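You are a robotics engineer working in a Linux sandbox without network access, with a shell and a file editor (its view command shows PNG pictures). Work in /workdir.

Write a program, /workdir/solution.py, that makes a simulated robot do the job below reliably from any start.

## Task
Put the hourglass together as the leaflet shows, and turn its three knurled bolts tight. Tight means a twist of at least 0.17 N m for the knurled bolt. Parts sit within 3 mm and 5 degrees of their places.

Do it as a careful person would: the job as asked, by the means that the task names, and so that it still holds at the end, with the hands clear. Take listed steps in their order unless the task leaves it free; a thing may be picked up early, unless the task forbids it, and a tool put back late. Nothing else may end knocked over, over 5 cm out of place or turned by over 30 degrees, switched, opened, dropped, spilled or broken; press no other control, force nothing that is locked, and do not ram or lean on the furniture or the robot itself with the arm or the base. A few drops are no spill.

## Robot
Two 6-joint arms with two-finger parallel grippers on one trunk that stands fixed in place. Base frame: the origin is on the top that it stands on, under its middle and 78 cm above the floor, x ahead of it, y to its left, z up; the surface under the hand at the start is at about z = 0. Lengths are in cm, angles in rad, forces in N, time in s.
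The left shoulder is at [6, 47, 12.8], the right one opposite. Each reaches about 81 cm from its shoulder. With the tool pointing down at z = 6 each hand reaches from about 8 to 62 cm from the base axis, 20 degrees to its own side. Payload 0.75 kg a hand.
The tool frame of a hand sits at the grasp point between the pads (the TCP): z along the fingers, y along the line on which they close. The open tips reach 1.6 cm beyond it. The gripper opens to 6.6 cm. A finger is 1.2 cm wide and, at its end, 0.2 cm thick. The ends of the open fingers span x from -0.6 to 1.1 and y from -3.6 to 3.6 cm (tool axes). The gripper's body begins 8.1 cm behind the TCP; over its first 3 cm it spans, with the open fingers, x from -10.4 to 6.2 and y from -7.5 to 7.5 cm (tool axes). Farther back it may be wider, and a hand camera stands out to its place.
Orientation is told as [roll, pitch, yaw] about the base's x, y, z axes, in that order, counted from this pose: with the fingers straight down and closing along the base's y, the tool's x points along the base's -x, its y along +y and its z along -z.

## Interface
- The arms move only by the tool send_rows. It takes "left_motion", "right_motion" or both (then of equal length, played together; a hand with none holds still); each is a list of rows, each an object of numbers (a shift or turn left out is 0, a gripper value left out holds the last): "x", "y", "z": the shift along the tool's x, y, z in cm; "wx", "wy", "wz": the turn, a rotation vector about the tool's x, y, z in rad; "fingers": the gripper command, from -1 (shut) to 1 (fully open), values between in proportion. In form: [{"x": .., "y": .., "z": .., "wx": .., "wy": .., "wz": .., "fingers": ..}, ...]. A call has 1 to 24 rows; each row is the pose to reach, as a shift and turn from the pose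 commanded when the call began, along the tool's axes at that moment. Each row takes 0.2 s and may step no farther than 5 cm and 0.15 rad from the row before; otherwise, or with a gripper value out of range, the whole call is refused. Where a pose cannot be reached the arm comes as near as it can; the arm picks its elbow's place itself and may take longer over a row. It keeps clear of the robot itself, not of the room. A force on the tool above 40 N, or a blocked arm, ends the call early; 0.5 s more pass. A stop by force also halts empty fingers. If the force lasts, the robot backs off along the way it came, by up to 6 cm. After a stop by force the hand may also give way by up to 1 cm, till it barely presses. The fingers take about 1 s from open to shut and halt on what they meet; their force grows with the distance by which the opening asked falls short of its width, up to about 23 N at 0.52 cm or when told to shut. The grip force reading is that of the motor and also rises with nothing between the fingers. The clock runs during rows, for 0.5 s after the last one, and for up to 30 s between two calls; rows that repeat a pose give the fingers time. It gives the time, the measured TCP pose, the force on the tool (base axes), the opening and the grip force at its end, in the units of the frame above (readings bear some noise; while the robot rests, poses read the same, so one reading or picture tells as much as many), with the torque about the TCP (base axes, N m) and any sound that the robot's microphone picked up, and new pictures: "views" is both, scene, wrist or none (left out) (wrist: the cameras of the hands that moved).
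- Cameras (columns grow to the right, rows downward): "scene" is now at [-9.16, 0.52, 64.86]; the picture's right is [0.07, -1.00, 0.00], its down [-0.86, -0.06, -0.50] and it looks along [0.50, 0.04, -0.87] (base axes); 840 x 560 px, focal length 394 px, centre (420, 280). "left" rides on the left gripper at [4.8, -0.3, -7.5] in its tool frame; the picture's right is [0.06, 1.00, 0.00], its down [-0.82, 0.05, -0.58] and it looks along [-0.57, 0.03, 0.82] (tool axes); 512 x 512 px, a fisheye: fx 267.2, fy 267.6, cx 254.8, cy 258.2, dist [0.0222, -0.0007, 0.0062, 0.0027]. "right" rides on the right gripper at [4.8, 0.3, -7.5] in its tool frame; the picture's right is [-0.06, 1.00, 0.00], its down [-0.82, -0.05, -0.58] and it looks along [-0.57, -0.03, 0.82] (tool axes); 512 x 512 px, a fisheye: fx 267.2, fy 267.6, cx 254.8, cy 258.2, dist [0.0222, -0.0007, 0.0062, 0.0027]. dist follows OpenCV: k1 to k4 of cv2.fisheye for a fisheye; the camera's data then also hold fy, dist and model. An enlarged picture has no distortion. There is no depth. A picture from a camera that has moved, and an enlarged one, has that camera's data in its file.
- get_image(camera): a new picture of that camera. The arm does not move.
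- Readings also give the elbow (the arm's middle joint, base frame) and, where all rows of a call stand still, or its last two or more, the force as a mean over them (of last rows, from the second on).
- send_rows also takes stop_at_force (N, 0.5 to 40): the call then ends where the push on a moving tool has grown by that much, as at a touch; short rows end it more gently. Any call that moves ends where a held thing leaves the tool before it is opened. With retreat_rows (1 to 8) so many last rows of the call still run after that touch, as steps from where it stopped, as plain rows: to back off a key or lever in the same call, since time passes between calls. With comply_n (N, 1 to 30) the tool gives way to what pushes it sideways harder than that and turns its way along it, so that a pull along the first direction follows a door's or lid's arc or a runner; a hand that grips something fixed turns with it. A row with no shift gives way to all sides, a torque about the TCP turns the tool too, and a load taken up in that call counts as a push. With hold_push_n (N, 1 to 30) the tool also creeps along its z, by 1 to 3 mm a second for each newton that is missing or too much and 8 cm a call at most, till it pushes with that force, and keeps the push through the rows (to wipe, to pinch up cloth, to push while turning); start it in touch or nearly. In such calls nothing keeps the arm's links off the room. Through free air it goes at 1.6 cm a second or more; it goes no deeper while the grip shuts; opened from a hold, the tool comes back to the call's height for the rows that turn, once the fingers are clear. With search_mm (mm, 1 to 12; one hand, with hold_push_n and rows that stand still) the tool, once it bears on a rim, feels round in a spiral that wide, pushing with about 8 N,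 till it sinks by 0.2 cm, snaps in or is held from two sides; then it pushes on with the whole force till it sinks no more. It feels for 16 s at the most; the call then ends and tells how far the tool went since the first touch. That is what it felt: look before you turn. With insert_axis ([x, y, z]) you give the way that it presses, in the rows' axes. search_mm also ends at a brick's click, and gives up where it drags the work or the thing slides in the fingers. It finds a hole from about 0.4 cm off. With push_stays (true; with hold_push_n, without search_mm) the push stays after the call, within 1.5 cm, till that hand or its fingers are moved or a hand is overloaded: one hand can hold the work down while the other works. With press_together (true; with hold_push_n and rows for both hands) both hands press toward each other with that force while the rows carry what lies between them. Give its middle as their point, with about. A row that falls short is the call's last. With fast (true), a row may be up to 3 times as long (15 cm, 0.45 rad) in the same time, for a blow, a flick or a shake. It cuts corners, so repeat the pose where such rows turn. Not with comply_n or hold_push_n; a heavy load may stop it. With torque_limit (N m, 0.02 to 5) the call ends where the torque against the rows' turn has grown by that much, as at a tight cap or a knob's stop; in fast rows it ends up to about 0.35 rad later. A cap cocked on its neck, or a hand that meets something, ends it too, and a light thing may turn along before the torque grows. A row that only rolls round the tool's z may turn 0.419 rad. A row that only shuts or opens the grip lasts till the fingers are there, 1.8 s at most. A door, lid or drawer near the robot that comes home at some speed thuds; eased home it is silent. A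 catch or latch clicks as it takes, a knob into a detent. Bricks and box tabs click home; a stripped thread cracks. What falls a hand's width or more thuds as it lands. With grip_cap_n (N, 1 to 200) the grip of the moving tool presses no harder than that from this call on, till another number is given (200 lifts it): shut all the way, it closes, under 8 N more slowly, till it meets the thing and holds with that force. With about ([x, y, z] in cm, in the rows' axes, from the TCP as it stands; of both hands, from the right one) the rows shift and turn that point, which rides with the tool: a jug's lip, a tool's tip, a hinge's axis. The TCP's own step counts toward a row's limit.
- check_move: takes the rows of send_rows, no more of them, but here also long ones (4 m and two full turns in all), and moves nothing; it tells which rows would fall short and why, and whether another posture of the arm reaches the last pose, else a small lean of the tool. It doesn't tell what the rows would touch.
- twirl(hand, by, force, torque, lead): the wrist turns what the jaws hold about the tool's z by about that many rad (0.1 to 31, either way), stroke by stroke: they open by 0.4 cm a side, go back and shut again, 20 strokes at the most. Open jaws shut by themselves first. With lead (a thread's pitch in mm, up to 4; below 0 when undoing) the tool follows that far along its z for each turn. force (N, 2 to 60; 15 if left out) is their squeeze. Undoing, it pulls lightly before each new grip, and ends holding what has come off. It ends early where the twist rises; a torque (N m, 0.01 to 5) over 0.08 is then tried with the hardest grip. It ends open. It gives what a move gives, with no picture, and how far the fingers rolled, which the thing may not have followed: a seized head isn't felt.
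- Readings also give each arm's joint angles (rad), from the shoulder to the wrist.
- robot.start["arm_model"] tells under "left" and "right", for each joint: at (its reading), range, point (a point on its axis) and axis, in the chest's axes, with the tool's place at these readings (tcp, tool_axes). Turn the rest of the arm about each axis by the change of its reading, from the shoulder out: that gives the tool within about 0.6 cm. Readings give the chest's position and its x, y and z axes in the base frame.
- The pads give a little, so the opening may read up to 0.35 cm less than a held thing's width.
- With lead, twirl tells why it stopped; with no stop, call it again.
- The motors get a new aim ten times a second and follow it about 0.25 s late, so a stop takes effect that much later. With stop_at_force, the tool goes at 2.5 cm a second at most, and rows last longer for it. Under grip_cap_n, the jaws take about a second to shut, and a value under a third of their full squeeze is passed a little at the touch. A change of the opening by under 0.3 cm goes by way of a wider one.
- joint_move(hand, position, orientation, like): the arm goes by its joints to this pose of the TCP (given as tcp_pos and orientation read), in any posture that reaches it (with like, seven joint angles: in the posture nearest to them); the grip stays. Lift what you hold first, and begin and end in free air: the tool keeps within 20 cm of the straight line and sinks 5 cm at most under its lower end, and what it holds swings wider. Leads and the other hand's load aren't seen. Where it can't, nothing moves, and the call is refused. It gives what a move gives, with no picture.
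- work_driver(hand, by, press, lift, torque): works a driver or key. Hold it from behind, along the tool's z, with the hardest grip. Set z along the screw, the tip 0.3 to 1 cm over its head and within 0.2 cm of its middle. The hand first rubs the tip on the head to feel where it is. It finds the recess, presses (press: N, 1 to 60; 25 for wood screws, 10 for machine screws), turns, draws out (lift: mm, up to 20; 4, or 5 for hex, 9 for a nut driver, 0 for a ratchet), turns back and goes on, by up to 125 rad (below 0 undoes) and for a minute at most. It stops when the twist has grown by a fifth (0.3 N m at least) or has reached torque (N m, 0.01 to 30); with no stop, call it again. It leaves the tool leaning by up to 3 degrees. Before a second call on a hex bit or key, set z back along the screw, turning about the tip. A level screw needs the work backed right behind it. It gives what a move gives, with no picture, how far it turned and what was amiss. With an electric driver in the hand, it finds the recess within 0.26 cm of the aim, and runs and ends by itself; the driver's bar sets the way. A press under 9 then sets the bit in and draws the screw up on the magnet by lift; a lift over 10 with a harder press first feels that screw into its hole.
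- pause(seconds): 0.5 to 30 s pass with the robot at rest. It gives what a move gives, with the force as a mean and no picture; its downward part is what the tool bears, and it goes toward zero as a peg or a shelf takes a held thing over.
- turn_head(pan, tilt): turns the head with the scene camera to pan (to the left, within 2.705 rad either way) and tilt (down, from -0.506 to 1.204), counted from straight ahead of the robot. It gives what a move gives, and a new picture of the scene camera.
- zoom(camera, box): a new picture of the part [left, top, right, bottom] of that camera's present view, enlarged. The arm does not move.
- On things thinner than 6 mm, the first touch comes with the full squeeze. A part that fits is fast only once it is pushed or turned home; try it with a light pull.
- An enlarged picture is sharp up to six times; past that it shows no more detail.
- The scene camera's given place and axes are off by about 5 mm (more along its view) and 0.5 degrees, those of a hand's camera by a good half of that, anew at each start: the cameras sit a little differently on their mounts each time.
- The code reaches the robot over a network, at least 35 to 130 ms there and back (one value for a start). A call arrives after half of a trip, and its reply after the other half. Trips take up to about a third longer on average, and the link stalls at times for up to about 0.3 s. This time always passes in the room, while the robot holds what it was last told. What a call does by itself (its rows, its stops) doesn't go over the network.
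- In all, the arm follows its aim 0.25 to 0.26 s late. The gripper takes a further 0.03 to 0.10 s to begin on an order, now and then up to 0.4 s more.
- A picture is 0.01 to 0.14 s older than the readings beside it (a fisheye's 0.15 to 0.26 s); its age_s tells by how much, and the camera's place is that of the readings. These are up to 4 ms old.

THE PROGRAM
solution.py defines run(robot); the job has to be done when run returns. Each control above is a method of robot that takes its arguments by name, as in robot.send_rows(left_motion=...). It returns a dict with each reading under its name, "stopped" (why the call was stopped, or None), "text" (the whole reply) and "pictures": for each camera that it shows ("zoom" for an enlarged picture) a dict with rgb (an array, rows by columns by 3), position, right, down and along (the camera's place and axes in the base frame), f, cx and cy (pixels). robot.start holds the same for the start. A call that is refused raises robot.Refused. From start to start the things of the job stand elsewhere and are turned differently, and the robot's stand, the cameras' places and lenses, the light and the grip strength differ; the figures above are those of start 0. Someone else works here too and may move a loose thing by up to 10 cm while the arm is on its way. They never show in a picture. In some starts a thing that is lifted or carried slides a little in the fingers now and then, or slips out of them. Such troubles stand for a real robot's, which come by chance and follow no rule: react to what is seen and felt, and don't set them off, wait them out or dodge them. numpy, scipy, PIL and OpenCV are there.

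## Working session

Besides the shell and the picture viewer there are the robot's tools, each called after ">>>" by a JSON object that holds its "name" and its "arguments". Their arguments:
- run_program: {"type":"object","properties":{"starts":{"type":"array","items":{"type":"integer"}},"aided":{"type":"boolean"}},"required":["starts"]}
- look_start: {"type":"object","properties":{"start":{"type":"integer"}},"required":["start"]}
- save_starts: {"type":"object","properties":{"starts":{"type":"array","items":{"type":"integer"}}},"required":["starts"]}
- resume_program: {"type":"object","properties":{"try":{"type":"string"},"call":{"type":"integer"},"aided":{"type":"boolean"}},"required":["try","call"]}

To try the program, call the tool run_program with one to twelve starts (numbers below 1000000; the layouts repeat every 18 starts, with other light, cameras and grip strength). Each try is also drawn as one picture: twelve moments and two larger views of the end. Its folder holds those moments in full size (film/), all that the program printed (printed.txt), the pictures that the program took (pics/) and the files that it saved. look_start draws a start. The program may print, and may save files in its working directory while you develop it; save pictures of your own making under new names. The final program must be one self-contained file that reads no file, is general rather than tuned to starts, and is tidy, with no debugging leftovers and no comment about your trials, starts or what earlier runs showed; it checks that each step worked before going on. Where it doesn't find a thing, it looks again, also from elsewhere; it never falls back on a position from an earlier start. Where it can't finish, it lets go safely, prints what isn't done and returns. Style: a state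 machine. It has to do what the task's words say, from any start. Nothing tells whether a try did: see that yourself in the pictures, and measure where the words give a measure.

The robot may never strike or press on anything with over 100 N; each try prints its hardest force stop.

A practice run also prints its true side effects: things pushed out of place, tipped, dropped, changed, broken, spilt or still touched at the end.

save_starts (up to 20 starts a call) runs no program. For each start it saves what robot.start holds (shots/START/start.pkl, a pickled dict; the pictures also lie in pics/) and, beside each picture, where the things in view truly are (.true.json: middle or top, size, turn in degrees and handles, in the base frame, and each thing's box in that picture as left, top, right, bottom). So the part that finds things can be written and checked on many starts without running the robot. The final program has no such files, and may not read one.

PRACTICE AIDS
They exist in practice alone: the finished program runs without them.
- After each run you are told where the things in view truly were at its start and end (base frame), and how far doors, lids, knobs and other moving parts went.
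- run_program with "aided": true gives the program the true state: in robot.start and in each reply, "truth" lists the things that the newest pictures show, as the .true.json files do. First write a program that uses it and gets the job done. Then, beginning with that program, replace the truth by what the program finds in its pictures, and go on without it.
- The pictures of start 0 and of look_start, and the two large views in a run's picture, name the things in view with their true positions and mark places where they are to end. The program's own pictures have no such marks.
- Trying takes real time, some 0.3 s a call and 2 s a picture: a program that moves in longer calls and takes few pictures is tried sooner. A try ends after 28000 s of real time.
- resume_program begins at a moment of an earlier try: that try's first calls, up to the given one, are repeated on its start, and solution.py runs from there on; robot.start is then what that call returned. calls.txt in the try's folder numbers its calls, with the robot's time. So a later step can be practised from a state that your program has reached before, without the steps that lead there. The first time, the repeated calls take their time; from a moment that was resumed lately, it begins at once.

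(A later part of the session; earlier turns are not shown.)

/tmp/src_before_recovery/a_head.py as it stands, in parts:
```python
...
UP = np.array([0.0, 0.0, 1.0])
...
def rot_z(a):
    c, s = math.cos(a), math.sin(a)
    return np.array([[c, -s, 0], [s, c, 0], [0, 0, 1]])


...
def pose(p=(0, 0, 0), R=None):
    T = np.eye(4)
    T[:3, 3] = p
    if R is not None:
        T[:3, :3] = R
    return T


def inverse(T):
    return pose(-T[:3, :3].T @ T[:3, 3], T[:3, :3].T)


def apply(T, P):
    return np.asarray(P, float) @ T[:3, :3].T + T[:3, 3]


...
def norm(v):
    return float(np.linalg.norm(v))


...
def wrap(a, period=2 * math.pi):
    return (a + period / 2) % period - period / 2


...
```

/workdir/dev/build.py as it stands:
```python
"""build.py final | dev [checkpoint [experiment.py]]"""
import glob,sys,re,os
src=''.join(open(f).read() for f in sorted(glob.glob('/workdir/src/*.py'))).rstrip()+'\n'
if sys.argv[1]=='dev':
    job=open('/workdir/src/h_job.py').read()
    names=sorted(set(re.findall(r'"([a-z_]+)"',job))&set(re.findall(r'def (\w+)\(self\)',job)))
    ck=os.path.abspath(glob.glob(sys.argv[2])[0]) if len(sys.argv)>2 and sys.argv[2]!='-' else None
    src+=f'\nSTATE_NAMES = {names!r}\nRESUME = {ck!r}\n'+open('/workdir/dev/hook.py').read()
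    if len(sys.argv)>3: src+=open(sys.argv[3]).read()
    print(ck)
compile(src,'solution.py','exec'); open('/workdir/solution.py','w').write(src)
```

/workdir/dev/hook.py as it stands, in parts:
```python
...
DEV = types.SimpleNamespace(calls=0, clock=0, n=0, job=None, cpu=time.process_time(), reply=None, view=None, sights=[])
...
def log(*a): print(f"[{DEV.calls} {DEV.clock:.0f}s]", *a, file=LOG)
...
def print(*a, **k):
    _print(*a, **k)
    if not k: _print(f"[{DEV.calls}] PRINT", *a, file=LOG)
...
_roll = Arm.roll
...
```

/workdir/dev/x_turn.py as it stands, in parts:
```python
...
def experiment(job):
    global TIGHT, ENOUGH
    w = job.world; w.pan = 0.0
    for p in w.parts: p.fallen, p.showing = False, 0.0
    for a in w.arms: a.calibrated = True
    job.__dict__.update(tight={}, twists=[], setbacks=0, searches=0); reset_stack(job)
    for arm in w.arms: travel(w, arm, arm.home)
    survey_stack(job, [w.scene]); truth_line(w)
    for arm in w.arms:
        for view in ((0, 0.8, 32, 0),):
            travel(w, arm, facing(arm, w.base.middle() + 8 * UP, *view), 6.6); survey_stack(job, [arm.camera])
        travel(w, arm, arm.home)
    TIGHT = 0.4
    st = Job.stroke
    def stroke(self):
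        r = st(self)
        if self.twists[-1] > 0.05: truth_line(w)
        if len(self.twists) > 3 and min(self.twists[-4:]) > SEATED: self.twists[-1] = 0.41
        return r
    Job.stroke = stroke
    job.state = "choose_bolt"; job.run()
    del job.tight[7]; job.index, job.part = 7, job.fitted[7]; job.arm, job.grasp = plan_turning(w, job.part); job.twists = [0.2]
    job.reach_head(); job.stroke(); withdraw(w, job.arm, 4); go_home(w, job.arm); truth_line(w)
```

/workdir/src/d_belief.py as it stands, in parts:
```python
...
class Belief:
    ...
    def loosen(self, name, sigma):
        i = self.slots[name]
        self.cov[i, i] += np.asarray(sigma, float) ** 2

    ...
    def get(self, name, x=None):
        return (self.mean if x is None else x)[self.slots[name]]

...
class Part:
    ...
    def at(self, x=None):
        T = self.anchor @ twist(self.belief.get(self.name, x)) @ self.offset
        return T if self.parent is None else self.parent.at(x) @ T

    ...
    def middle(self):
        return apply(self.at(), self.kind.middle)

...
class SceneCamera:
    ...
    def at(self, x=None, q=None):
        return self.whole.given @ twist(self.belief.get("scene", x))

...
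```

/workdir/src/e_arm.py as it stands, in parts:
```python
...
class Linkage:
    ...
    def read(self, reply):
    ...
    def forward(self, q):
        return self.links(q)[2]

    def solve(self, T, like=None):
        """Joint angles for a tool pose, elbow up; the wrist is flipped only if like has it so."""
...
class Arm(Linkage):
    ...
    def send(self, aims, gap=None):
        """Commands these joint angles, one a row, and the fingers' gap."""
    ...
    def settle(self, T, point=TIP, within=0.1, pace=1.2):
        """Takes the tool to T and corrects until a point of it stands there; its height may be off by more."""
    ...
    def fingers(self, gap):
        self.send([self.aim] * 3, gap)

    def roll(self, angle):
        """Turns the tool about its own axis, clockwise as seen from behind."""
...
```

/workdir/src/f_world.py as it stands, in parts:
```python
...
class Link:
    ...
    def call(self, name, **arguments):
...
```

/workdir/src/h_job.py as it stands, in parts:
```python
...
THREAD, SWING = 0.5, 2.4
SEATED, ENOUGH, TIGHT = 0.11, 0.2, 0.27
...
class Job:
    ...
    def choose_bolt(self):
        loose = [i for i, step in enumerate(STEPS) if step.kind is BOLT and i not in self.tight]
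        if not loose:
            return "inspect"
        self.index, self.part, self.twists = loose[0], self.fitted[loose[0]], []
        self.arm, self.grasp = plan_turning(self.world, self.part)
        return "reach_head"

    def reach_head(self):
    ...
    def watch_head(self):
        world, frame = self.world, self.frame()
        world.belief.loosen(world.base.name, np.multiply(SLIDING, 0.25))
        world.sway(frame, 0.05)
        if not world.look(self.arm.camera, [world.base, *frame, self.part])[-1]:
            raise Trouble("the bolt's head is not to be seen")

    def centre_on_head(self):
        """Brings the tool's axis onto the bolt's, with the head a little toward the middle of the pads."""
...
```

```bash
cd /workdir; grep -E "roll|TRUTH|TWISTS|HEAD|fingers" runs/017_start0/log.txt | awk 'NR>60 && NR<150' | cut -c1-200
```

```text
[695 1025s]   fingers r 0.00 -> 2.39 f 22.9 shift [ 0.05 -0.09 -0.02]
[696 1027s]   roll 0.80 lag [  6. -14.  -4.  -0.   1.   9.] T [ 0.16 -0.01  0.05] F [ 0.8 -3.2 -0.5] gap 2.39 
[697 1028s]   roll 0.80 lag [  7. -14.  -4.   2.  -0.  10.] T [-0.02  0.08  0.04] F [-0.5 -2.3 -0.4] gap 2.39 
[698 1030s]   roll 0.80 lag [  7. -15.  -2.   1.  -3.   8.] T [ 0.19 -0.02  0.04] F [-1.4 -4.3  0.4] gap 2.39 
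[699 1031s]   roll 0.80 lag [  7. -16.  -2.   2.  -3.  11.] T [0.11 0.07 0.03] F [ 1.7 -1.4  2.2] gap 2.39 
[700 1032s]   roll 0.80 lag [  8. -16.  -3.   0.  -3.   8.] T [-0.02  0.04  0.04] F [ 1.9 -2.2  5.6] gap 2.38 
[701 1034s]   roll 0.80 lag [  8. -18.  -1.   2.  -6.  12.] T [-0.04  0.05  0.06] F [-0.5 -4.3  0.1] gap 2.38 
[702 1035s]   fingers r 3.67 -> 3.71 f 0.0 shift [-0.11  0.16  0.01]
[702 1035s]   TWISTS [0.   0.   0.   0.   0.   0.04]
[703 1038s]   roll -4.80 lag [  4. -17.  -2.  -2.   3.  -5.] T [-0.05  0.09 -0.02] F [0.7 0.6 0.3] gap 3.71 
[706 1041s]   HEAD in tool [ 0.13  0.05 -0.02] z -0.47 base [28.94 -5.67] 2.8
[707 1043s]   fingers r 0.00 -> 2.38 f 23.0 shift [ 0.03 -0.05  0.01]
[708 1044s]   roll 0.80 lag [  4. -20.   2.   2.  -4.   2.] T [0.15 0.02 0.05] F [-1.2 -2.5 -0.1] gap 2.38 
[709 1046s]   roll 0.80 lag [  5. -21.   3.   2.  -5.   5.] T [-0.14  0.17  0.01] F [ 0.5 -1.1  1.8] gap 2.37 
[710 1047s]   roll 0.80 lag [  5. -21.   4.   1.  -7.   9.] T [0.15 0.11 0.06] F [-1.6 -5.6 -0.5] gap 2.38 
[711 1049s]   roll 0.80 lag [  6. -22.   5.   1.  -7.   7.] T [0.15 0.11 0.02] F [ 1.2 -0.7  3.5] gap 2.38 
[712 1050s]   roll 0.80 lag [  7. -20.   1.   2.  -5.   6.] T [0.06 0.07 0.04] F [ 0.3 -2.2  1.4] gap 2.38 
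[713 1052s]   roll 0.80 lag [  6. -21.   2.   2.  -8.   5.] T [-0.12  0.17  0.03] F [2.  0.9 3.8] gap 2.37 
[714 1053s]   fingers r 3.67 -> 3.67 f 0.1 shift [-0.07  0.13  0.02]
[714 1053s]   TWISTS [0.   0.   0.   0.   0.   0.   0.04]
[715 1056s]   roll -4.80 lag [  5. -21.   3.   1.  -4.  -1.] T [ 0.    0.01 -0.02] F [-0.3  1.   0.1] gap 3.67 
[716 1056s]   HEAD in tool [ 0.06  0.04 -0.05] z -0.51 base [28.96 -5.74] 2.6
[717 1059s]   fingers r 0.00 -> 2.42 f 23.0 shift [ 0.01 -0.06 -0.  ]
[718 1060s]   roll 0.80 lag [  6. -22.   3.   1.  -7.   8.] T [ 0.12 -0.02  0.02] F [-1.1 -2.7  0.3] gap 2.43 
[719 1061s]   roll 0.80 lag [  7. -20.  -0.   1.  -3.   7.] T [-0.04  0.08  0.02] F [-0.2 -2.3  0.3] gap 2.4 
[720 1063s]   roll 0.80 lag [  7. -21.  -0.  -1.  -2.   9.] T [-0.03  0.27  0.02] F [1.1 2.3 5.2] gap 2.4 
[721 1064s]   roll 0.80 lag [  8. -20.  -2.  -1.  -1.   8.] T [0.08 0.17 0.05] F [3.1 3.1 5.4] gap 2.39 
[722 1066s]   roll 0.80 lag [  5. -20.  -2.   0.  -7.  18.] T [-0.01  0.03  0.19] F [-2.1 -3.1  0.3] gap 2.35 
[723 1067s]   fingers r 3.67 -> 3.69 f 0.1 shift [ 0.08  0.16 -0.05]
[723 1067s]   TWISTS [0.   0.   0.   0.   0.   0.   0.   0.17]
[724 1067s]   TRUTH base [28.4, -5.8, 1.3] -92.0 t0; bolt [26.0, -9.7, 9.6] -100.0 t0; bolt [26.2, -1.8, 9.6] -70.0 t0; bolt [33.0, -6.0, 9.1] -14.0 t0
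[725 1069s]   roll -2.40 lag [  4. -20.   6.  -1.  -7.  -2.] T [-0.02  0.05 -0.03] F [-0.9 -0.7  0.8] gap 3.69 
[729 1074s]   HEAD in tool [ 0.12  0.01 -0.12] z -0.63 base [28.76 -5.64] 1.0
[730 1076s]   fingers r 0.00 -> 2.41 f 22.7 shift [-0.11 -0.09  0.01]
[731 1077s]   roll 0.25 lag [  2. -13.  -6.   0.  -1.  14.] T [ 0.03 -0.01  0.13] F [-1.4 -3.   0. ] gap 2.41 
[732 1078s]   roll 0.25 lag [  2. -12.  -6.  -2.   0.  17.] T [0.09 0.05 0.18] F [-2.2 -4.1  0.2] gap 2.4 
[733 1080s]   roll 0.25 lag [  2. -13.  -5.  -2.   1.  18.] T [0.01 0.16 0.19] F [-1.2 -3.   0.3] gap 2.38 
[734 1081s]   roll 0.25 lag [  3. -13.  -6.  -1.   6.  15.] T [0.1  0.23 0.14] F [0.7 0.9 2.6] gap 2.41 
[735 1082s]   roll 0.25 lag [  3. -15.  -3.   1.   4.  18.] T [0.19 0.12 0.18] F [ 0.7 -0.6  2.1] gap 2.38 
[736 1083s]   roll 0.25 lag [  6. -15.  -4.   2.  -1.  12.] T [0.14 0.06 0.12] F [-0.9 -3.5  0.5] gap 2.38 
[737 1085s]   fingers r 3.67 -> 3.71 f 0.1 shift [-0.02  0.02 -0.  ]
[737 1085s]   TWISTS [0.   0.   0.   0.   0.   0.   0.   0.17 0.16]
[738 1085s]   TRUTH base [28.4, -5.9, 1.3] -93.0 t0; bolt [25.8, -9.8, 9.6] -101.0 t0; bolt [26.3, -1.8, 9.6] -71.0 t0; bolt [33.0, -6.2, 9.1] -17.0 t0
[739 1086s]   roll -1.50 lag [  5. -15.  -3.  -1.  -1.   0.] T [-0.06  0.   -0.04] F [ 0.  -0.2  1.2] gap 3.71 
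[740 1086s]   HEAD in tool [ 0.2   0.1  -0.13] z -0.63 base [28.7  -5.68] -0.1
[741 1089s]   fingers r 0.00 -> 2.35 f 23.0 shift [-0.03  0.01 -0.02]
[742 1090s]   roll 0.25 lag [  3. -16.  -2.  -3.  -1.  15.] T [ 0.05 -0.03  0.12] F [-2.1 -3.   1. ] gap 2.36 
[743 1092s]   roll 0.25 lag [  4. -15.  -5.  -2.   1.  22.] T [0.03 0.12 0.22] F [-0.8 -0.6  0.2] gap 2.36 
[744 1093s]   roll 0.25 lag [  3. -16.  -3.  -1.   1.  17.] T [0.03 0.13 0.15] F [0.3 2.  3.3] gap 2.36 
[745 1094s]   roll 0.25 lag [  7. -13.  -9.  -1.   5.  11.] T [0.06 0.26 0.08] F [3.8 2.6 3.3] gap 2.41 
[746 1095s]   roll 0.25 lag [  8. -15.  -5.  -1.   3.  13.] T [0.17 0.2  0.13] F [1.5 0.1 2.3] gap 2.41 
[747 1096s]   roll 0.25 lag [  8. -15.  -5.   1.   0.  14.] T [ 0.19 -0.02  0.15] F [ 0.3 -2.4  0.8] gap 2.42 
[748 1098s]   fingers r 3.67 -> 3.74 f 0.0 shift [-0.11  0.03  0.01]
[748 1098s]   TWISTS [0.   0.   0.   0.   0.   0.   0.   0.17 0.16 0.18]
[749 1098s]   TRUTH base [28.4, -6.0, 1.3] -94.0 t0; bolt [25.8, -9.8, 9.6] -102.0 t0; bolt [26.3, -1.9, 9.6] -72.0 t0; bolt [32.9, -6.3, 9.1] -45.0 t0
[750 1100s]   roll -1.50 lag [  3. -16.  -4.   1.  -1.  -1.] T [-0.02 -0.01  0.02] F [-0.8  0.1 -0.8] gap 3.74 
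[753 1102s]   HEAD in tool [ 0.19  0.03 -0.05] z -0.67 base [28.68 -5.75] -0.9
[754 1105s]   fingers r 0.00 -> 2.4 f 23.1 shift [-0.07  0.03  0.05]
[755 1106s]   roll 0.25 lag [  3. -44.  -5.  -1.   1.  18.] T [-0.1   0.07  0.2 ] F [3.5 5.5 0. ] gap 2.42 
[756 1107s]   roll 0.25 lag [  3. -44.  -4.   1.   2.  20.] T [-0.02  0.1   0.18] F [ 3.   3.9 -0.6] gap 2.4 
[757 1108s]   roll 0.25 lag [  6. -43.  -5.   0.  -4.  10.] T [-0.01  0.01  0.08] F [ 0.   0.  -1.2] gap 2.41 
[758 1109s]   roll 0.25 lag [  6. -42.  -5.   3.  -2.  23.] T [-0.05  0.06  0.23] F [ 0.7  0.5 -0.2] gap 2.41 
[759 1111s]   roll 0.25 lag [  7. -41.  -6.   1.  -0.  15.] T [0.06 0.07 0.08] F [ 1.4 -0.1  0.4] gap 2.41 
[760 1112s]   roll 0.25 lag [  7. -41.  -5.   2.  -1.  18.] T [ 0.04 -0.03  0.18] F [ 0.  -0.9 -0.8] gap 2.43 
[761 1113s]   fingers r 3.67 -> 3.71 f 0.1 shift [-0.04  0.12 -0.  ]
[761 1113s]   TWISTS [0.   0.   0.   0.   0.   0.   0.   0.17 0.16 0.18 0.21]
[762 1113s]   TRUTH base [28.3, -6.4, 1.3] -97.0 t0; bolt [25.5, -10.0, 9.6] -105.0 t0; bolt [26.5, -2.1, 9.6] -75.0 t0; bolt [32.9, -6.9, 9.1] -49.0 t0
[764 1116s]   roll -0.70 lag [  5. -39.  -6.  -0.   1.  -4.] T [ 0.    0.04 -0.01] F [ 0.8  3.5 -0.7] gap 3.72 
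[769 1126s]   roll -2.44 lag [  3. -22.   3.  -2.  -3.  -1.] T [-0.09 -0.01 -0.02] F [0.5 1.5 1.1] gap 4.2 
[773 1129s]   HEAD in tool [ 0.06 -0.05 -0.02] z -0.15 base [28.56 -6.1 ] -6.3
[774 1132s]   fingers r 0.00 -> 2.39 f 23.7 shift [-0.   -0.01 -0.02]
[775 1133s]   roll 0.80 lag [  3. -21.  -0.  -1.   3.   9.] T [0.06 0.03 0.02] F [ 0.3  1.8 -0.4] gap 2.39 
[776 1135s]   roll 0.80 lag [  4. -23.   2.  -0.   2.   9.] T [0.06 0.06 0.03] F [1.5 2.2 0.8] gap 2.39 
[777 1136s]   roll 0.80 lag [  4. -21.  -1.   1.   8.   5.] T [0.05 0.01 0.03] F [2.6 4.  2.7] gap 2.39 
[778 1138s]   roll 0.80 lag [  5. -21.  -1.   0.   4.  10.] T [ 0.22 -0.06  0.03] F [0.3 1.6 0.2] gap 2.39 
[779 1139s]   roll 0.80 lag [  5. -22.  -0.   3.   3.   6.] T [ 0.28 -0.11  0.09] F [ 0.2 -0.3 -0.7] gap 2.39 
[780 1140s]   roll 0.80 lag [  6. -20.  -4.   0.   5.   6.] T [-0.12  0.03  0.01] F [2.2 2.9 8.2] gap 2.39 
[781 1142s]   fingers r 3.67 -> 3.66 f 0.2 shift [-0.09  0.05 -0.01]
[781 1142s]   TWISTS [0.07]
[782 1142s]   TRUTH base [28.3, -6.4, 1.3] -97.0 t0; bolt [25.5, -10.0, 9.6] -105.0 t0; bolt [26.5, -2.1, 9.5] 10.0 t0; bolt [32.9, -6.9, 9.1] -49.0 t0
[783 1145s]   roll -4.80 lag [  3. -22.  -3.   1.   1.  -3.] T [-0.07  0.03 -0.03] F [1.5 2.9 0.6] gap 3.66 
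[784 1145s]   HEAD in tool [ 0.13 -0.1  -0.11] z -0.21 base [28.57 -6.11] -6.3
[785 1148s]   fingers r 0.00 -> 2.39 f 22.6 shift [ 0.01  0.04 -0.04]
[786 1149s]   roll 0.80 lag [  4. -19.  -9.  -4.   8.  12.] T [-0.03  0.02  0.01] F [2.8 7.2 4.3] gap 2.39 
[787 1150s]   roll 0.80 lag [  2. -19.  -9.  -3.   8.   7.] T [ 0.02 -0.1   0.02] F [ 0.5  1.3 -0.9] gap 2.39 
[788 1152s]   roll 0.80 lag [  2. -20.  -8.  -2.   5.  12.] T [0.02 0.01 0.05] F [0.2 1.5 0.1] gap 2.39 
[789 1153s]   roll 0.80 lag [  3. -20.  -7.  -1.   1.  10.] T [0.16 0.04 0.05] F [-0.2  0.  -0.6] gap 2.38 
[790 1155s]   roll 0.80 lag [  3. -21.  -5.   1.  -1.   6.] T [ 0.27 -0.12  0.05] F [-1.1 -3.5 -1.5] gap 2.39 
[791 1156s]   roll 0.80 lag [  3. -21.  -6.  -0.  -1.   5.] T [ 0.18 -0.09  0.03] F [-1.9 -6.4 -2. ] gap 2.39 
```

```bash
cd /workdir; grep -E "roll 0.25|TRUTH|TWISTS|HEAD|fingers r 0" runs/017_start0/log.txt | awk -F'[][ ]' '$2>850' | sed -E 's/lag \[[^]]*\] //' | cut -c1-170 | awk '/TWISTS/{if($0 !~ /0\.1|0\.2/) next} {print}' | tail -120
```

```text
[859 1255s]   HEAD in tool [ 0.05 -0.07  0.13] z -0.59 base [27.65 -6.09] -7.8
[860 1258s]   fingers r 0.00 -> 2.4 f 23.2 shift [ 0.02 -0.01 -0.01]
[866 1266s]   TWISTS [0.   0.   0.   0.   0.   0.   0.   0.16]
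[867 1266s]   TRUTH base [27.2, -6.2, 1.3] -99.0 t0; bolt [24.3, -9.8, 9.6] -107.0 t0; bolt [25.5, -1.9, 9.1] -49.0 t0; bolt [31.7, -6.9, 9.1] -50.0 t0
[871 1270s]   HEAD in tool [ 0.16 -0.   -0.02] z -0.62 base [27.53 -6.02] -8.3
[872 1272s]   fingers r 0.00 -> 2.42 f 22.6 shift [-0.03  0.    0.02]
[873 1274s]   roll 0.25 T [ 0.13 -0.24  0.17] F [1.5 2.1 0.3] gap 2.43 
[874 1275s]   roll 0.25 T [-0.04 -0.11  0.19] F [2.7 4.7 0.4] gap 2.42 
[875 1276s]   roll 0.25 T [ 0.03 -0.23  0.22] F [2.2 4.6 0.4] gap 2.4 
[876 1277s]   roll 0.25 T [ 0.01 -0.26  0.09] F [ 0.8 -1.3 -1.1] gap 2.4 
[877 1278s]   roll 0.25 T [ 0.04 -0.24  0.16] F [-0.3 -1.9 -1.2] gap 2.41 
[878 1279s]   roll 0.25 T [-0.12 -0.03  0.13] F [2.3 1.  0. ] gap 2.37 
[879 1281s]   TWISTS [0.   0.   0.   0.   0.   0.   0.   0.16 0.2 ]
[880 1281s]   TRUTH base [27.2, -6.2, 1.3] -99.0 t0; bolt [24.3, -9.8, 9.6] -107.0 t0; bolt [25.5, -1.9, 9.1] -51.0 t0; bolt [31.7, -6.9, 9.1] -50.0 t0
[884 1285s]   HEAD in tool [ 0.1  -0.03  0.05] z -0.63 base [27.47 -6.01] -8.9
[885 1287s]   fingers r 0.00 -> 2.44 f 23.8 shift [ 0.01 -0.   -0.05]
[886 1288s]   roll 0.25 T [ 0.16 -0.21  0.15] F [ 0.1 -2.9  4.1] gap 2.44 
[887 1289s]   roll 0.25 T [ 0.02 -0.23  0.21] F [0.7 0.7 4.9] gap 2.44 
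[888 1290s]   roll 0.25 T [ 0.03 -0.31  0.19] F [-0.4 -3.1  0.6] gap 2.38 
[889 1291s]   roll 0.25 T [-0.01 -0.11  0.15] F [0.8 0.  4.8] gap 2.44 
[890 1293s]   roll 0.25 T [-0.01 -0.09  0.23] F [-0.4 -1.9  2.6] gap 2.4 
[891 1294s]   roll 0.25 T [-0.05 -0.11  0.1 ] F [-1.2 -1.9  1.5] gap 2.38 
[892 1295s]   TWISTS [0.   0.   0.   0.   0.   0.   0.   0.16 0.2  0.21]
[893 1295s]   TRUTH base [27.0, -6.1, 1.3] -102.0 t0; bolt [24.0, -9.5, 9.6] -110.0 t0; bolt [25.6, -1.7, 9.1] -54.0 t0; bolt [31.6, -7.0, 9.1] -53.0 t0
[898 1300s]   HEAD in tool [ 0.07  0.01 -0.18] z -0.64 base [27.39 -5.92] -10.8
[899 1302s]   fingers r 0.00 -> 2.41 f 23.1 shift [-0.05 -0.01  0.05]
[900 1304s]   roll 0.25 T [ 0.12 -0.19  0.17] F [0.8 1.7 0.1] gap 2.41 
[901 1305s]   roll 0.25 T [ 0.12 -0.3   0.19] F [ 1.4 -0.6 -1.9] gap 2.38 
[902 1306s]   roll 0.25 T [ 0.01 -0.27  0.09] F [ 1.2  0.2 -0.6] gap 2.38 
[903 1307s]   roll 0.25 T [-0.11 -0.1   0.19] F [2.2 2.5 0.1] gap 2.44 
[904 1308s]   roll 0.25 T [-0.1  -0.26  0.17] F [ 2.2 -0.4  0.7] gap 2.4 
[905 1310s]   roll 0.25 T [-0.08 -0.12  0.09] F [-0.6 -3.5 -1.4] gap 2.39 
[906 1311s]   TWISTS [0.   0.   0.   0.   0.   0.   0.   0.16 0.2  0.21 0.17]
[907 1311s]   TRUTH base [27.2, -6.0, 1.3] -105.0 t0; bolt [23.9, -9.2, 9.6] -113.0 t0; bolt [26.0, -1.5, 9.1] -59.0 t0; bolt [31.6, -7.2, 9.1] -56.0 t0
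[915 1326s]   HEAD in tool [ 0.12 -0.13 -0.08] z -0.13 base [27.39 -5.75] -14.6
[916 1328s]   fingers r 0.00 -> 2.42 f 23.0 shift [0.04 0.07 0.05]
[927 1343s]   HEAD in tool [ 0.06 -0.   -0.01] z -0.15 base [27.39 -5.69] -14.8
[928 1346s]   fingers r 0.00 -> 2.38 f 23.3 shift [ 0.03 -0.05 -0.02]
[937 1359s]   HEAD in tool [ 0.05 -0.1   0.01] z -0.20 base [27.37 -5.69] -15.4
[938 1361s]   fingers r 0.00 -> 2.36 f 23.1 shift [-0.    0.01  0.01]
[947 1374s]   HEAD in tool [ 0.01 -0.12  0.02] z -0.25 base [27.33 -5.65] -15.6
[948 1376s]   fingers r 0.00 -> 2.38 f 22.9 shift [-0.    0.02  0.01]
[957 1389s]   HEAD in tool [ 0.05 -0.11  0.06] z -0.31 base [27.32 -5.63] -15.7
[958 1392s]   fingers r 0.00 -> 2.39 f 23.1 shift [-0.   -0.02  0.01]
[970 1408s]   HEAD in tool [ 0.11 -0.03  0.08] z -0.37 base [27.29 -5.63] -16.0
[971 1410s]   fingers r 0.00 -> 2.41 f 23.0 shift [ 0.03 -0.01 -0.02]
[982 1426s]   HEAD in tool [ 0.    0.02 -0.01] z -0.43 base [27.19 -5.6 ] -16.7
[983 1428s]   fingers r 0.00 -> 2.38 f 23.2 shift [ 0.04 -0.05 -0.03]
[994 1443s]   HEAD in tool [0.07 0.04 0.06] z -0.49 base [27.16 -5.54] -17.2
[995 1445s]   fingers r 0.00 -> 2.36 f 23.7 shift [ 0.04 -0.07 -0.02]
[1002 1455s]   TWISTS [0.   0.   0.   0.   0.   0.   0.   0.12]
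[1003 1455s]   TRUTH base [26.7, -5.9, 1.3] -108.0 t0; bolt [23.3, -9.0, 9.1] -90.0 t0; bolt [25.7, -1.4, 9.1] -61.0 t0; bolt [31.1, -7.3, 9.1] -59.0 t0
[1005 1457s]   HEAD in tool [ 0.02 -0.09  0.13] z -0.62 base [27.08 -5.56] -17.6
[1006 1460s]   fingers r 0.00 -> 2.39 f 22.5 shift [-0. -0.  0.]
[1007 1461s]   roll 0.25 T [ 0.05 -0.13  0.24] F [ 0.6 -1.8  0.5] gap 2.39 
[1008 1462s]   roll 0.25 T [ 0.04 -0.07  0.1 ] F [2.2 0.1 0.1] gap 2.41 
[1009 1464s]   roll 0.25 T [ 0.08 -0.14  0.19] F [ 0.6 -0.7 -0.6] gap 2.39 
[1010 1465s]   roll 0.25 T [-0.01 -0.3   0.15] F [ 0.1 -0.1 -0.1] gap 2.39 
[1011 1466s]   roll 0.25 T [ 0.   -0.09  0.16] F [ 0.7 -0.4  0.2] gap 2.4 
[1012 1467s]   roll 0.25 T [ 0.05 -0.1   0.21] F [-2.1 -2.6  0. ] gap 2.38 
[1013 1468s]   TWISTS [0.   0.   0.   0.   0.   0.   0.   0.12 0.22]
[1014 1468s]   TRUTH base [26.7, -5.9, 1.3] -108.0 t0; bolt [23.3, -9.0, 9.1] -91.0 t0; bolt [25.8, -1.4, 9.1] -61.0 t0; bolt [31.1, -7.3, 9.1] -59.0 t0
[1020 1475s]   HEAD in tool [ 0.12 -0.01  0.08] z -0.68 base [27.05 -5.59] -17.9
[1021 1478s]   fingers r 0.00 -> 2.44 f 23.0 shift [-0.04 -0.01 -0.03]
[1022 1479s]   roll 0.25 T [-0.02 -0.19  0.21] F [0.  1.4 6.6] gap 2.41 
[1023 1480s]   roll 0.25 T [ 0.03 -0.22  0.17] F [-1.  -1.6  3.9] gap 2.39 
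[1024 1481s]   roll 0.25 T [ 0.03 -0.23  0.23] F [ 0.1 -1.3  2.9] gap 2.39 
[1025 1483s]   roll 0.25 T [-0.07 -0.15  0.15] F [ 1.7 -0.2  3.3] gap 2.4 
[1026 1484s]   roll 0.25 T [-0.06 -0.14  0.17] F [ 1.5 -1.6  2.1] gap 2.4 
[1027 1485s]   roll 0.25 T [-0.12 -0.12  0.23] F [ 1.5 -0.4  6.5] gap 2.39 
[1028 1486s]   TWISTS [0.   0.   0.   0.   0.   0.   0.   0.12 0.22 0.21]
[1029 1486s]   TRUTH base [26.7, -5.9, 1.3] -108.0 t0; bolt [23.3, -8.9, 9.1] -92.0 t0; bolt [25.8, -1.4, 9.1] -62.0 t0; bolt [31.1, -7.3, 9.1] -59.0 t0
[1056 1550s]   HEAD in tool [ 0.06 -0.07 -0.06] z -0.74 base [26.95 -5.65] -18.4
[1057 1553s]   fingers r 0.00 -> 2.38 f 22.9 shift [ 0. -0.  0.]
[1058 1554s]   roll 0.25 T [ 0.01 -0.01  0.1 ] F [-1.1 -1.3  0.4] gap 2.38 
[1059 1555s]   roll 0.25 T [ 0.11 -0.09  0.18] F [-0.7 -2.5  0.7] gap 2.39 
[1060 1556s]   roll 0.25 T [-0.04  0.02  0.21] F [-0.2 -0.4  0.5] gap 2.38 
[1061 1558s]   roll 0.25 T [-0.08  0.06  0.13] F [0.8 0.6 2. ] gap 2.39 
[1062 1559s]   roll 0.25 T [-0.07  0.1   0.25] F [2.3 0.2 2.3] gap 2.39 
[1063 1560s]   roll 0.25 T [ 0.02 -0.08  0.13] F [-1.4 -2.6 -0.2] gap 2.38 
[1064 1561s]   TWISTS [0.2  0.23]
[1065 1561s]   TRUTH base [26.7, -5.9, 1.3] -109.0 t0; bolt [23.2, -8.9, 9.1] -93.0 t0; bolt [25.8, -1.4, 9.1] -62.0 t0; bolt [31.1, -7.4, 9.1] -60.0 t0
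[1068 1569s]   TRUTH base [26.7, -5.9, 1.3] -109.0 t0; bolt [23.2, -8.9, 9.1] -93.0 t0; bolt [25.8, -1.4, 9.1] -62.0 t0; bolt [31.1, -7.4, 9.1] -60.0 t0
```

```bash
cd /workdir; ls runs/017_start0 | head -20; cat runs/017_start0/printed.txt | tail -20; ls runs/017_start0/film | head -20; tail -5 runs/017_start0/calls.txt | cut -c1-400
```

```text
calls.txt
ck
film
film.png
log.txt
ov
pics
printed.txt
solution.py
done; the bolts took 0.41, 0.41, 0.22 N m
calls 1068 clock 1568.8 cpu 59
00_887s.png
01_943s.png
02_1013s.png
03_1085s.png
04_1113s.png
05_1198s.png
06_1266s.png
07_1295s.png
08_1380s.png
09_1469s.png
10_1561s.png
11_1569s.png
1064 1561.3 s send_rows
1065 1561.4 s get_image
1066 1564.2 s send_rows
1067 1568.8 s send_rows
1068 1568.9 s get_image
```

```bash
cd /workdir; grep -E "TRUTH" runs/017_start0/log.txt | head -3;  grep -E "TRUTH" runs/016_start0/log.txt | cut -c1-200; ls shots/0/pics; python3 -c "
import json;d=json.load(open('shots/0/pics/000_scene.true.json'));print(json.dumps(d)[:3000])"
```

```text
[617 898s]   TRUTH base [28.3, -5.4, 1.3] -88.0 t0; bolt [26.2, -9.3, 9.6] -83.0 t1; bolt [25.8, -1.5, 9.6] -65.0 t0; bolt [32.9, -5.2, 9.6] -38.0 t0
[640 943s]   TRUTH base [28.4, -5.7, 1.3] -88.0 t0; bolt [26.3, -9.8, 9.6] -96.0 t0; bolt [26.0, -1.8, 9.6] -66.0 t0; bolt [33.0, -5.5, 9.5] 47.0 t0
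[653 961s]   TRUTH base [28.4, -5.7, 1.3] -88.0 t0; bolt [26.3, -9.8, 9.6] -96.0 t0; bolt [26.0, -1.8, 9.6] -66.0 t0; bolt [33.0, -5.5, 9.5] 134.0 t0
[617 898s]   TRUTH base [28.3, -5.4, 1.3] -88.0 t0; bolt [26.2, -9.3, 9.6] -83.0 t1; bolt [25.8, -1.5, 9.6] -65.0 t0; bolt [32.9, -5.2, 9.6] -38.0 t0
[654 965s]   TRUTH base [28.5, -5.5, 1.3] -85.0 t0; bolt [26.5, -9.7, 9.6] -83.0 t0; bolt [25.9, -1.7, 9.6] -63.0 t0; bolt [33.1, -5.1, 9.5] 72.0 t0
[663 977s]   TRUTH base [28.5, -5.5, 1.3] -85.0 t0; bolt [26.5, -9.7, 9.6] -83.0 t0; bolt [25.9, -1.7, 9.6] -63.0 t0; bolt [33.1, -5.1, 9.5] -180.0 t0
[672 988s]   TRUTH base [28.5, -5.5, 1.3] -85.0 t0; bolt [26.5, -9.7, 9.6] -83.0 t0; bolt [25.9, -1.7, 9.6] -63.0 t0; bolt [33.1, -5.2, 9.4] -72.0 t0
[681 1000s]   TRUTH base [28.5, -5.6, 1.3] -86.0 t0; bolt [26.5, -9.7, 9.6] -84.0 t0; bolt [25.9, -1.8, 9.6] -64.0 t0; bolt [33.1, -5.3, 9.4] 36.0 t0
[690 1011s]   TRUTH base [28.6, -5.7, 1.3] -86.0 t0; bolt [26.6, -9.8, 9.6] -83.0 t0; bolt [26.0, -1.9, 9.6] -63.0 t0; bolt [33.2, -5.3, 9.3] 145.0 t0
[699 1023s]   TRUTH base [28.7, -5.8, 1.3] -85.0 t0; bolt [26.7, -9.9, 9.6] -83.0 t0; bolt [26.1, -2.0, 9.6] -63.0 t0; bolt [33.3, -5.4, 9.3] -104.0 t0
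[708 1034s]   TRUTH base [28.7, -5.8, 1.3] -85.0 t0; bolt [26.8, -10.0, 9.6] -83.0 t0; bolt [26.1, -2.0, 9.6] -63.0 t0; bolt [33.3, -5.4, 9.2] 8.0 t0
[724 1050s]   TRUTH base [28.8, -5.9, 1.3] -84.0 t0; bolt [26.9, -10.1, 9.6] -82.0 t0; bolt [26.2, -2.2, 9.6] -62.0 t0; bolt [33.4, -5.5, 9.1] 118.0 t0
[740 1066s]   TRUTH base [28.3, -5.5, 1.3] -92.0 t0; bolt [25.8, -9.4, 9.6] -90.0 t0; bolt [26.2, -1.5, 9.6] -70.0 t0; bolt [32.9, -5.7, 9.1] -72.0 t0
000_left.json
000_left.png
000_left.true.json
000_right.json
000_right.png
000_right.true.json
000_scene.json
000_scene.png
000_scene.true.json
{"time_s": 0.0, "things": [{"name": "hourglass base", "centre": [28.3, -5.4, 1.3], "size": [12.8, 12.8, 2.5], "yaw": -87.0, "tilt": 0, "foot_top_z": [0.0, 2.5], "box": [431, 250, 501, 316]}, {"name": "dark cork ring", "centre": [8.9, 7.6, 0.9], "size": [4.2, 4.2, 1.7], "yaw": -57.0, "tilt": 0, "foot_top_z": [0.0, 1.7], "box": [369, 367, 396, 396]}, {"name": "dark cork ring", "centre": [38.9, 26.8, 0.9], "size": [4.2, 4.2, 1.7], "yaw": -47.0, "tilt": 0, "foot_top_z": [0.0, 1.7], "box": [295, 216, 317, 237]}, {"name": "sand glass", "centre": [16.8, 27.3, 5.6], "size": [5.0, 5.0, 11.2], "yaw": -3.0, "tilt": 0, "foot_top_z": [0.0, 11.2], "box": [242, 291, 288, 338]}, {"name": "walnut pillar", "centre": [28.7, 18.1, 8.2], "size": [1.8, 1.8, 13.1], "yaw": -86.0, "tilt": 0, "foot_top_z": [1.6, 14.7], "box": [320, 224, 344, 273]}, {"name": "walnut pillar", "centre": [34.6, 18.5, 8.2], "size": [1.8, 1.8, 13.1], "yaw": -86.0, "tilt": 0, "foot_top_z": [1.6, 14.7], "box": [325, 195, 347, 246]}, {"name": "walnut pillar", "centre": [40.6, 18.9, 8.2], "size": [1.8, 1.8, 13.1], "yaw": -86.0, "tilt": 0, "foot_top_z": [1.6, 14.7], "box": [330, 169, 350, 222]}, {"name": "three-armed top plate", "centre":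 [45.0, -10.7, 0.6], "size": [11.1, 10.0, 1.2], "yaw": -49.0, "tilt": 0, "foot_top_z": [0.0, 1.2], "box": [474, 198, 526, 244]}, {"name": "knurled bolt", "centre": [21.6, -27.3, 8.5], "size": [2.5, 2.5, 15.8], "yaw": -74.0, "tilt": 1, "foot_top_z": [0.6, 16.5], "box": [595, 272, 641, 319]}, {"name": "knurled bolt", "centre": [27.3, -25.7, 8.5], "size": [2.5, 2.5, 15.8], "yaw": -74.0, "tilt": 1, "foot_top_z": [0.6, 16.5], "box": [581, 238, 622, 289]}, {"name": "knurled bolt", "centre": [33.1, -24.1, 8.5], "size": [2.5, 2.5, 15.8], "yaw": -74.0, "tilt": 1, "foot_top_z": [0.6, 16.5], "box": [568, 208, 604, 261]}, {"name": "bolt block", "centre": [27.2, -25.7, 2.0], "size": [6.0, 17.0, 4.0], "yaw": -74.0, "tilt": 0, "foot_top_z": [0.0, 4.0], "box": [543, 246, 620, 343]}, {"name": "peg board", "centre": [34.9, 14.5, 2.0], "size": [13.0, 17.0, 4.0], "yaw": -86.0, "tilt": 0, "foot_top_z": [0.0, 4.0], "box": [324, 210, 399, 287]}, {"name": "rolled green yoga mat", "centre": [52.5, -38.8, 6.1], "corners": [[83.0, -50.2, 6.2], [83.0, -31.4, 5.9], [22.0, -31.4, 6.0], [22.0, -50.2, 6.1]], "top_z": 12.9, "own_corners": [[83.0, -35.7, 5.6], [22.0, -35.7, 5.5], [22.0, -50.2, 6.1], [83.0, -50.2, 6.2]], "lies_open": 0.11, "box": [583, 56, 746, 330]}, {"name": "leaflet", "centre": [67.4, -4.1, 13.3], "size": [42.0, 19.3, 26.5], "yaw": -82.0, "tilt": 0, "foot_top_z": [0.0, 26.5], "box": [359, 4, 583, 174]}]}
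```

```bash
cd /workdir; tail -40 runs/016_start0/log.txt | grep -v "see " | cut -c1-260; grep -h "twirl" runs/*/log.txt | cut -c1-500 | head
```

```text
[728 1055s]   stroke 8.2 lag [  8. -23.  -2.   4.  -0.  17.] T [-0.03  0.15  0.02] F [4.  1.4 1.5] gap 2.41 22.7 tcp [33.6  -5.14 16.09]  ["right joints allow a turn about the tool's z of: [4.014, -2.094]"]
[729 1056s]   stroke 8.3 lag [  9. -21.  -4.   3.   5.  18.] T [-0.1   0.09  0.06] F [4.9 3.7 6.3] gap 2.41 23.0 tcp [33.67 -5.12 16.1 ]  ["right joints allow a turn about the tool's z of: [3.491, -2.443]"]
[730 1057s]   stroke 8.4 lag [ 11. -21.  -5.   5.   6.  21.] T [0.02 0.04 0.13] F [4.6 1.1 1.7] gap 2.41 22.6 tcp [33.75 -5.17 16.08]  ["right joints allow a turn about the tool's z of: [3.142, -2.793]"]
[731 1058s]   stroke 8.5 lag [ 12. -20.  -6.   5.   7.  24.] T [0.   0.1  0.14] F [4.6 1.2 4.7] gap 2.4 22.9 tcp [33.79 -5.2  16.08]  ["right joints allow a turn about the tool's z of: [2.793, -3.142]"]
[732 1058s]   stroke 8.6 lag [ 11. -19.  -7.   7.   7.  25.] T [0.07 0.02 0.21] F [3.6 0.5 6.7] gap 2.4 23.0 tcp [33.8  -5.25 16.1 ]  ["right joints allow a turn about the tool's z of: [2.269, -3.665]"]
[733 1059s]   stroke 8.7 lag [ 11. -17. -11.   7.   6.  33.] T [ 0.05 -0.02  0.22] F [ 1.6 -2.6  2.5] gap 2.4 23.0 tcp [33.75 -5.31 16.09]  ["right joints allow a turn about the tool's z of: [1.92, -4.014]"]
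[734 1060s]   stroke 8.8 lag [ 10. -19.  -7.   5.  -2.  21.] T [ 0.01 -0.08  0.08] F [-1.5 -3.8 -0.8] gap 2.43 22.9 tcp [33.62 -5.34 16.1 ]  ["right joints allow a turn about the tool's z of: [1.571, -4.363]"]
[735 1061s]   stroke 8.9 lag [  8. -18.  -9.   4.  -4.  34.] T [-0.09  0.08  0.22] F [-2.4 -5.8  6.5] gap 2.44 22.9 tcp [33.46 -5.34 16.13]  ["right joints allow a turn about the tool's z of: [1.222, -4.887]"]
[736 1062s]   stroke 8.10 lag [  6. -19.  -6.  -0.  -8.  32.] T [-0.12  0.08  0.25] F [-3.  -5.1  3.9] gap 2.41 22.9 tcp [33.29 -5.25 16.16]  ["right joints allow a turn about the tool's z of: [0.698, -5.236]"]
[737 1063s]   fingers r 3.60 -> 3.6 f 0.0 shift [0.   0.06 0.01]
[737 1063s]   open lag [  5. -18.  -7.  -0.  -5.   3.] T [-0.06  0.06  0.  ] F [-1.2 -2.1 -1. ] gap 3.6 0.0 tcp [33.28 -5.19 16.17]  ["right joints allow a turn about the tool's z of: [0.698, -5.236]"]
[739 1066s]   BELIEF base [28.79 -5.59 -0.01] yaw 5.2 [[33.31, -5.3, 9.24], [26.35, -1.64, 9.65], [26.56, -9.57, 9.6]]
[740 1066s]   TRUTH base [28.3, -5.5, 1.3] -92.0 t0; bolt [25.8, -9.4, 9.6] -90.0 t0; bolt [26.2, -1.5, 9.6] -70.0 t0; bolt [32.9, -5.7, 9.1] -72.0 t0
[740 1066s]    axis off [-0.2   0.46  0.09]
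[741 1069s]   fingers r 0.00 -> 2.33 f 22.6 shift [ 0.11 -0.18 -0.13]
[741 1069s]   shut lag [  8. -17.  -3.   3.  -2.   1.] T [0.08 0.05 0.  ] F [ 1.1 -0.9  1.9] gap 2.33 22.6 tcp [33.68 -5.3  16.32]  ["right joints allow a turn about the tool's z of: [5.236, -0.873]"]
[742 1070s]   stroke 9.0 lag [ 15. -19.  -1.   9.  -0.  19.] T [-0.06 -0.01  0.08] F [ 4.8 -1.9  4.2] gap 1.98 22.6 tcp [34.   -5.41 16.32]  ["right joints allow a turn about the tool's z of: [4.712, -1.222]"]
[743 1071s]   CALL send_rows {} -> stopped in row 1 (right hand): the held thing left the tool; the commanded pose is now the measured one | right joints allow a turn about the tool's z of: [4.363, -1.571] stopped in row 1 (right hand): the held thing left the
[743 1071s] Traceback (most recent call last):
  File "solution.py", line 1797, in run
    if "experiment" in globals(): experiment(job)
                                  ~~~~~~~~~~^^^^^
  File "solution.py", line 1850, in experiment
    arm.roll(1.1 if k < 7 else 0.4); state(arm, f"stroke {k}.{j}")
    ~~~~~~~~^^^^^^^^^^^^^^^^^^^^^^^
  File "solution.py", line 966, in roll
    self.check(reply)
    ~~~~~~~~~~^^^^^^^
  File "solution.py", line 869, in check
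    raise Trouble(f"the {self.side} arm stopped short: {reply['stopped'] or 'out of reach'}")
<run_path>.Trouble: the right arm stopped short: stopped in row 1 (right hand): the held thing left the tool; the commanded pose is now the measured one

[624 977s]   CALL twirl {'hand': 'right', 'by': 31, 'lead': 0.8, 'torque': 0.3} -> None | fingers rolled: 5.777 strokes: 5
[627 1065s]   CALL twirl {'hand': 'right', 'by': 31, 'lead': 0.8, 'torque': 0.3} -> None | fingers rolled: 12.217 strokes: 7
[630 1144s]   CALL twirl {'hand': 'right', 'by': 31, 'lead': 0.8, 'torque': 0.3} -> None | fingers rolled: 9.076 strokes: 4
[633 1210s]   CALL twirl {'hand': 'right', 'by': 31, 'lead': 0.8, 'torque': 0.3} -> None | fingers rolled: 8.395 strokes: 7
[636 1270s]   CALL twirl {'hand': 'right', 'by': 31, 'lead': 0.8, 'torque': 0.3} -> the grip shut on nothing | fingers rolled: 5.445 strokes: 4 stopped: the grip shut on nothing
```

```bash
cd /workdir; python3 - <<'E'
src=open('dev/x_turn.py').read()
head=src[:src.index("    TIGHT = 0.4\n")]
body='''
    def yaws():
        w.link.call("get_image", camera="scene")
        th = DEV.truth if isinstance(DEV.truth, list) else DEV.truth.get("things", [])
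        b = [t for t in th if "base" in t["name"]][0]; p = job.part.middle()
        bolts = [t for t in th if t["name"] == "knurled bolt"]
        t = min(bolts, key=lambda t: norm(np.array(t["centre"]) - p))
        return f"base {b['yaw']} {b['centre'][:2]} rel {(t['yaw'] - b['yaw']) % 360} z {t['centre'][2]} d {norm(np.array(t['centre']) - p):.1f}"
    def centre(x, z):
        arm = job.arm
        for _ in range(4):
            job.watch_head()
            T = pose(apply(job.part.at(), UP * z), arm.at()[:3, :3]) @ pose((-x, 0, 0))
            if (np.abs((inverse(T) @ arm.at())[:3, 3]) < (0.08, 0.15, 0.15)).all(): break
            arm.settle(T, UP, 0.07)
        log("  HEAD", apply(inverse(arm.at()) @ job.part.at(), UP * z).round(2))
    def turn(angle, x):
        arm = job.arm
        T = arm.forward(arm.aim) @ pose((x, 0, 0), rot_z(angle)) @ pose((-x, 0, 0))
        aim = arm.solve(T); aim[5] = arm.aim[5] + wrap(aim[5] - arm.aim[5])
        arm.send([aim, aim, aim])
    def fine(n, step, x, z, start, label):
        arm = job.arm
        arm.roll(start - arm.sign * arm.aim[5]); centre(x, z); arm.fingers(0.0); log("  FINE", label, "gap", arm.gap, yaws())
        for k in range(n):
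            if x > 0.2: turn(step, x)
            else: _roll(arm, step)
            log(f"  F {k} Tz {arm.torque[2]:.2f} lag {(arm.aim - arm.q)[5] * 1e3:.0f} F", arm.force, "gap", arm.gap, yaws())
        arm.fingers(3.7)
    def free(n):
        arm = job.arm
        for k in range(n):
            arm.roll(-SWING - arm.sign * arm.aim[5]); job.centre_on_head(); arm.fingers(0.0); arm.roll(2 * SWING); arm.fingers(3.7)
            w.belief.loosen(job.part.name, [0, 0, 0.07, 0, 0, 0]); log("  FREE", yaws())
    def guarded(f, *a):
        try: f(*a)
        except Trouble as e: log("TROUBLE", e); job.arm.fingers(4.0)
    job.choose_bolt(); job.reach_head(); log("  START", yaws()); free(7)
    guarded(fine, 1, 2.4, 0.12, 16.2, -2.4, "pre")
    guarded(fine, 24, 0.13, 0.12, 16.2, -2.0, "x.12")
    guarded(fine, 10, 0.1, 0.37, 16.2, -0.5, "x.37")
    guarded(fine, 10, 0.1, 0.37, 15.9, -0.5, "x.37 deep")
    guarded(fine, 10, 0.1, 0.37, 16.6, -0.5, "x.37 shallow")
    guarded(fine, 16, -0.1, 0.37, 16.2, 0.8, "undo")
    guarded(fine, 20, 0.1, 0.37, 16.1, -1.0, "redo")
    job.arm.roll(-job.arm.sign * job.arm.aim[5]); centre(0.2, 16.1)
    r = w.link.call("twirl", hand=job.arm.side, by=1.5, force=60, torque=0.3, lead=0.8); log("  TWIRL", r["text"][-400:].replace("\\n", " "), yaws())
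'''
open('dev/x_tight.py','w').write(head+body)
E
python3 dev/build.py dev 'runs/015_start0/ck/0612_choose_bolt.pkl' dev/x_tight.py
```

```text
/workdir/runs/015_start0/ck/0612_choose_bolt.pkl
```

>>> {"name": "resume_program", "arguments": {"try": "015_start0", "call": 612, "aided": true}}

```text
start 0: the program ran to its end; ended at 1191 s after 278 calls; force stops 0; side effects: none; picture: runs/018_start0/film.png
truly, at the start (base frame, cm): hourglass base middle [28.3, -5.4, 1.3], turned -87.0 degrees; dark cork ring middle [8.9, 7.6, 0.9], turned -57.0 degrees; dark cork ring middle [38.9, 26.8, 0.9], turned -47.0 degrees; sand glass middle [16.8, 27.3, 5.6], turned -3.0 degrees; walnut pillar middle [28.7, 18.1, 8.2], turned -86.0 degrees; walnut pillar middle [34.6, 18.5, 8.2], turned -86.0 degrees; walnut pillar middle [40.6, 18.9, 8.2], turned -86.0 degrees; three-armed top plate middle [45.0, -10.7, 0.6], turned -49.0 degrees; knurled bolt middle [21.6, -27.3, 8.5], turned -74.0 degrees; knurled bolt middle [27.3, -25.7, 8.5], turned -74.0 degrees; knurled bolt middle [33.1, -24.1, 8.5], turned -74.0 degrees; bolt block middle [27.2, -25.7, 2.0], turned -74.0 degrees; peg board middle [34.9, 14.5, 2.0], turned -86.0 degrees; rolled green yoga mat middle [52.5, -38.8, 6.1], its own corners [[83.0, -35.7, 5.6], [22.0, -35.7, 5.5], [22.0, -50.2, 6.1], [83.0, -50.2, 6.2]], 11% lying open; leaflet middle [67.4, -4.1, 13.3], turned -82.0 degrees
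truly, at the end (base frame, cm): hourglass base middle [28.7, -6.3, 1.3], turned -90.0 degrees; dark cork ring middle [28.7, -6.3, 2.6], turned -42.0 degrees; dark cork ring middle [28.7, -6.4, 13.3], turned 43.0 degrees; sand glass middle [28.7, -6.3, 8.0], turned -3.0 degrees; walnut pillar middle [33.3, -6.3, 8.4], turned -38.0 degrees; walnut pillar middle [26.4, -2.3, 8.4], turned -129.0 degrees; walnut pillar middle [26.5, -10.2, 8.4], turned -176.0 degrees; three-armed top plate middle [28.2, -5.2, 14.8], turned 30.0 degrees; knurled bolt middle [26.4, -10.2, 9.6], turned -97.0 degrees; knurled bolt middle [26.4, -2.3, 9.6], turned -68.0 degrees; knurled bolt middle [33.3, -6.3, 9.1], turned 76.0 degrees; bolt block middle [27.2, -25.7, 2.0], turned -74.0 degrees; peg board middle [34.9, 14.5, 2.0], turned -86.0 degrees; leaflet middle [67.4, -4.1, 13.3], turned -82.0 degrees; hand towel middle [54.1, 47.0, 0.3], its own corners [[29.7, 61.5, 0.4], [29.5, 33.8, 0.4], [77.7, 33.1, 0.4], [77.9, 60.7, 0.3]], 100% lying open; rolled green yoga mat middle [52.5, -38.8, 6.1], its own corners [[83.0, -35.7, 5.6], [22.0, -35.7, 5.5], [22.0, -50.2, 6.1], [83.0, -50.2, 6.2]], 11% lying open
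calls 890 clock 1190.5 cpu 25
```

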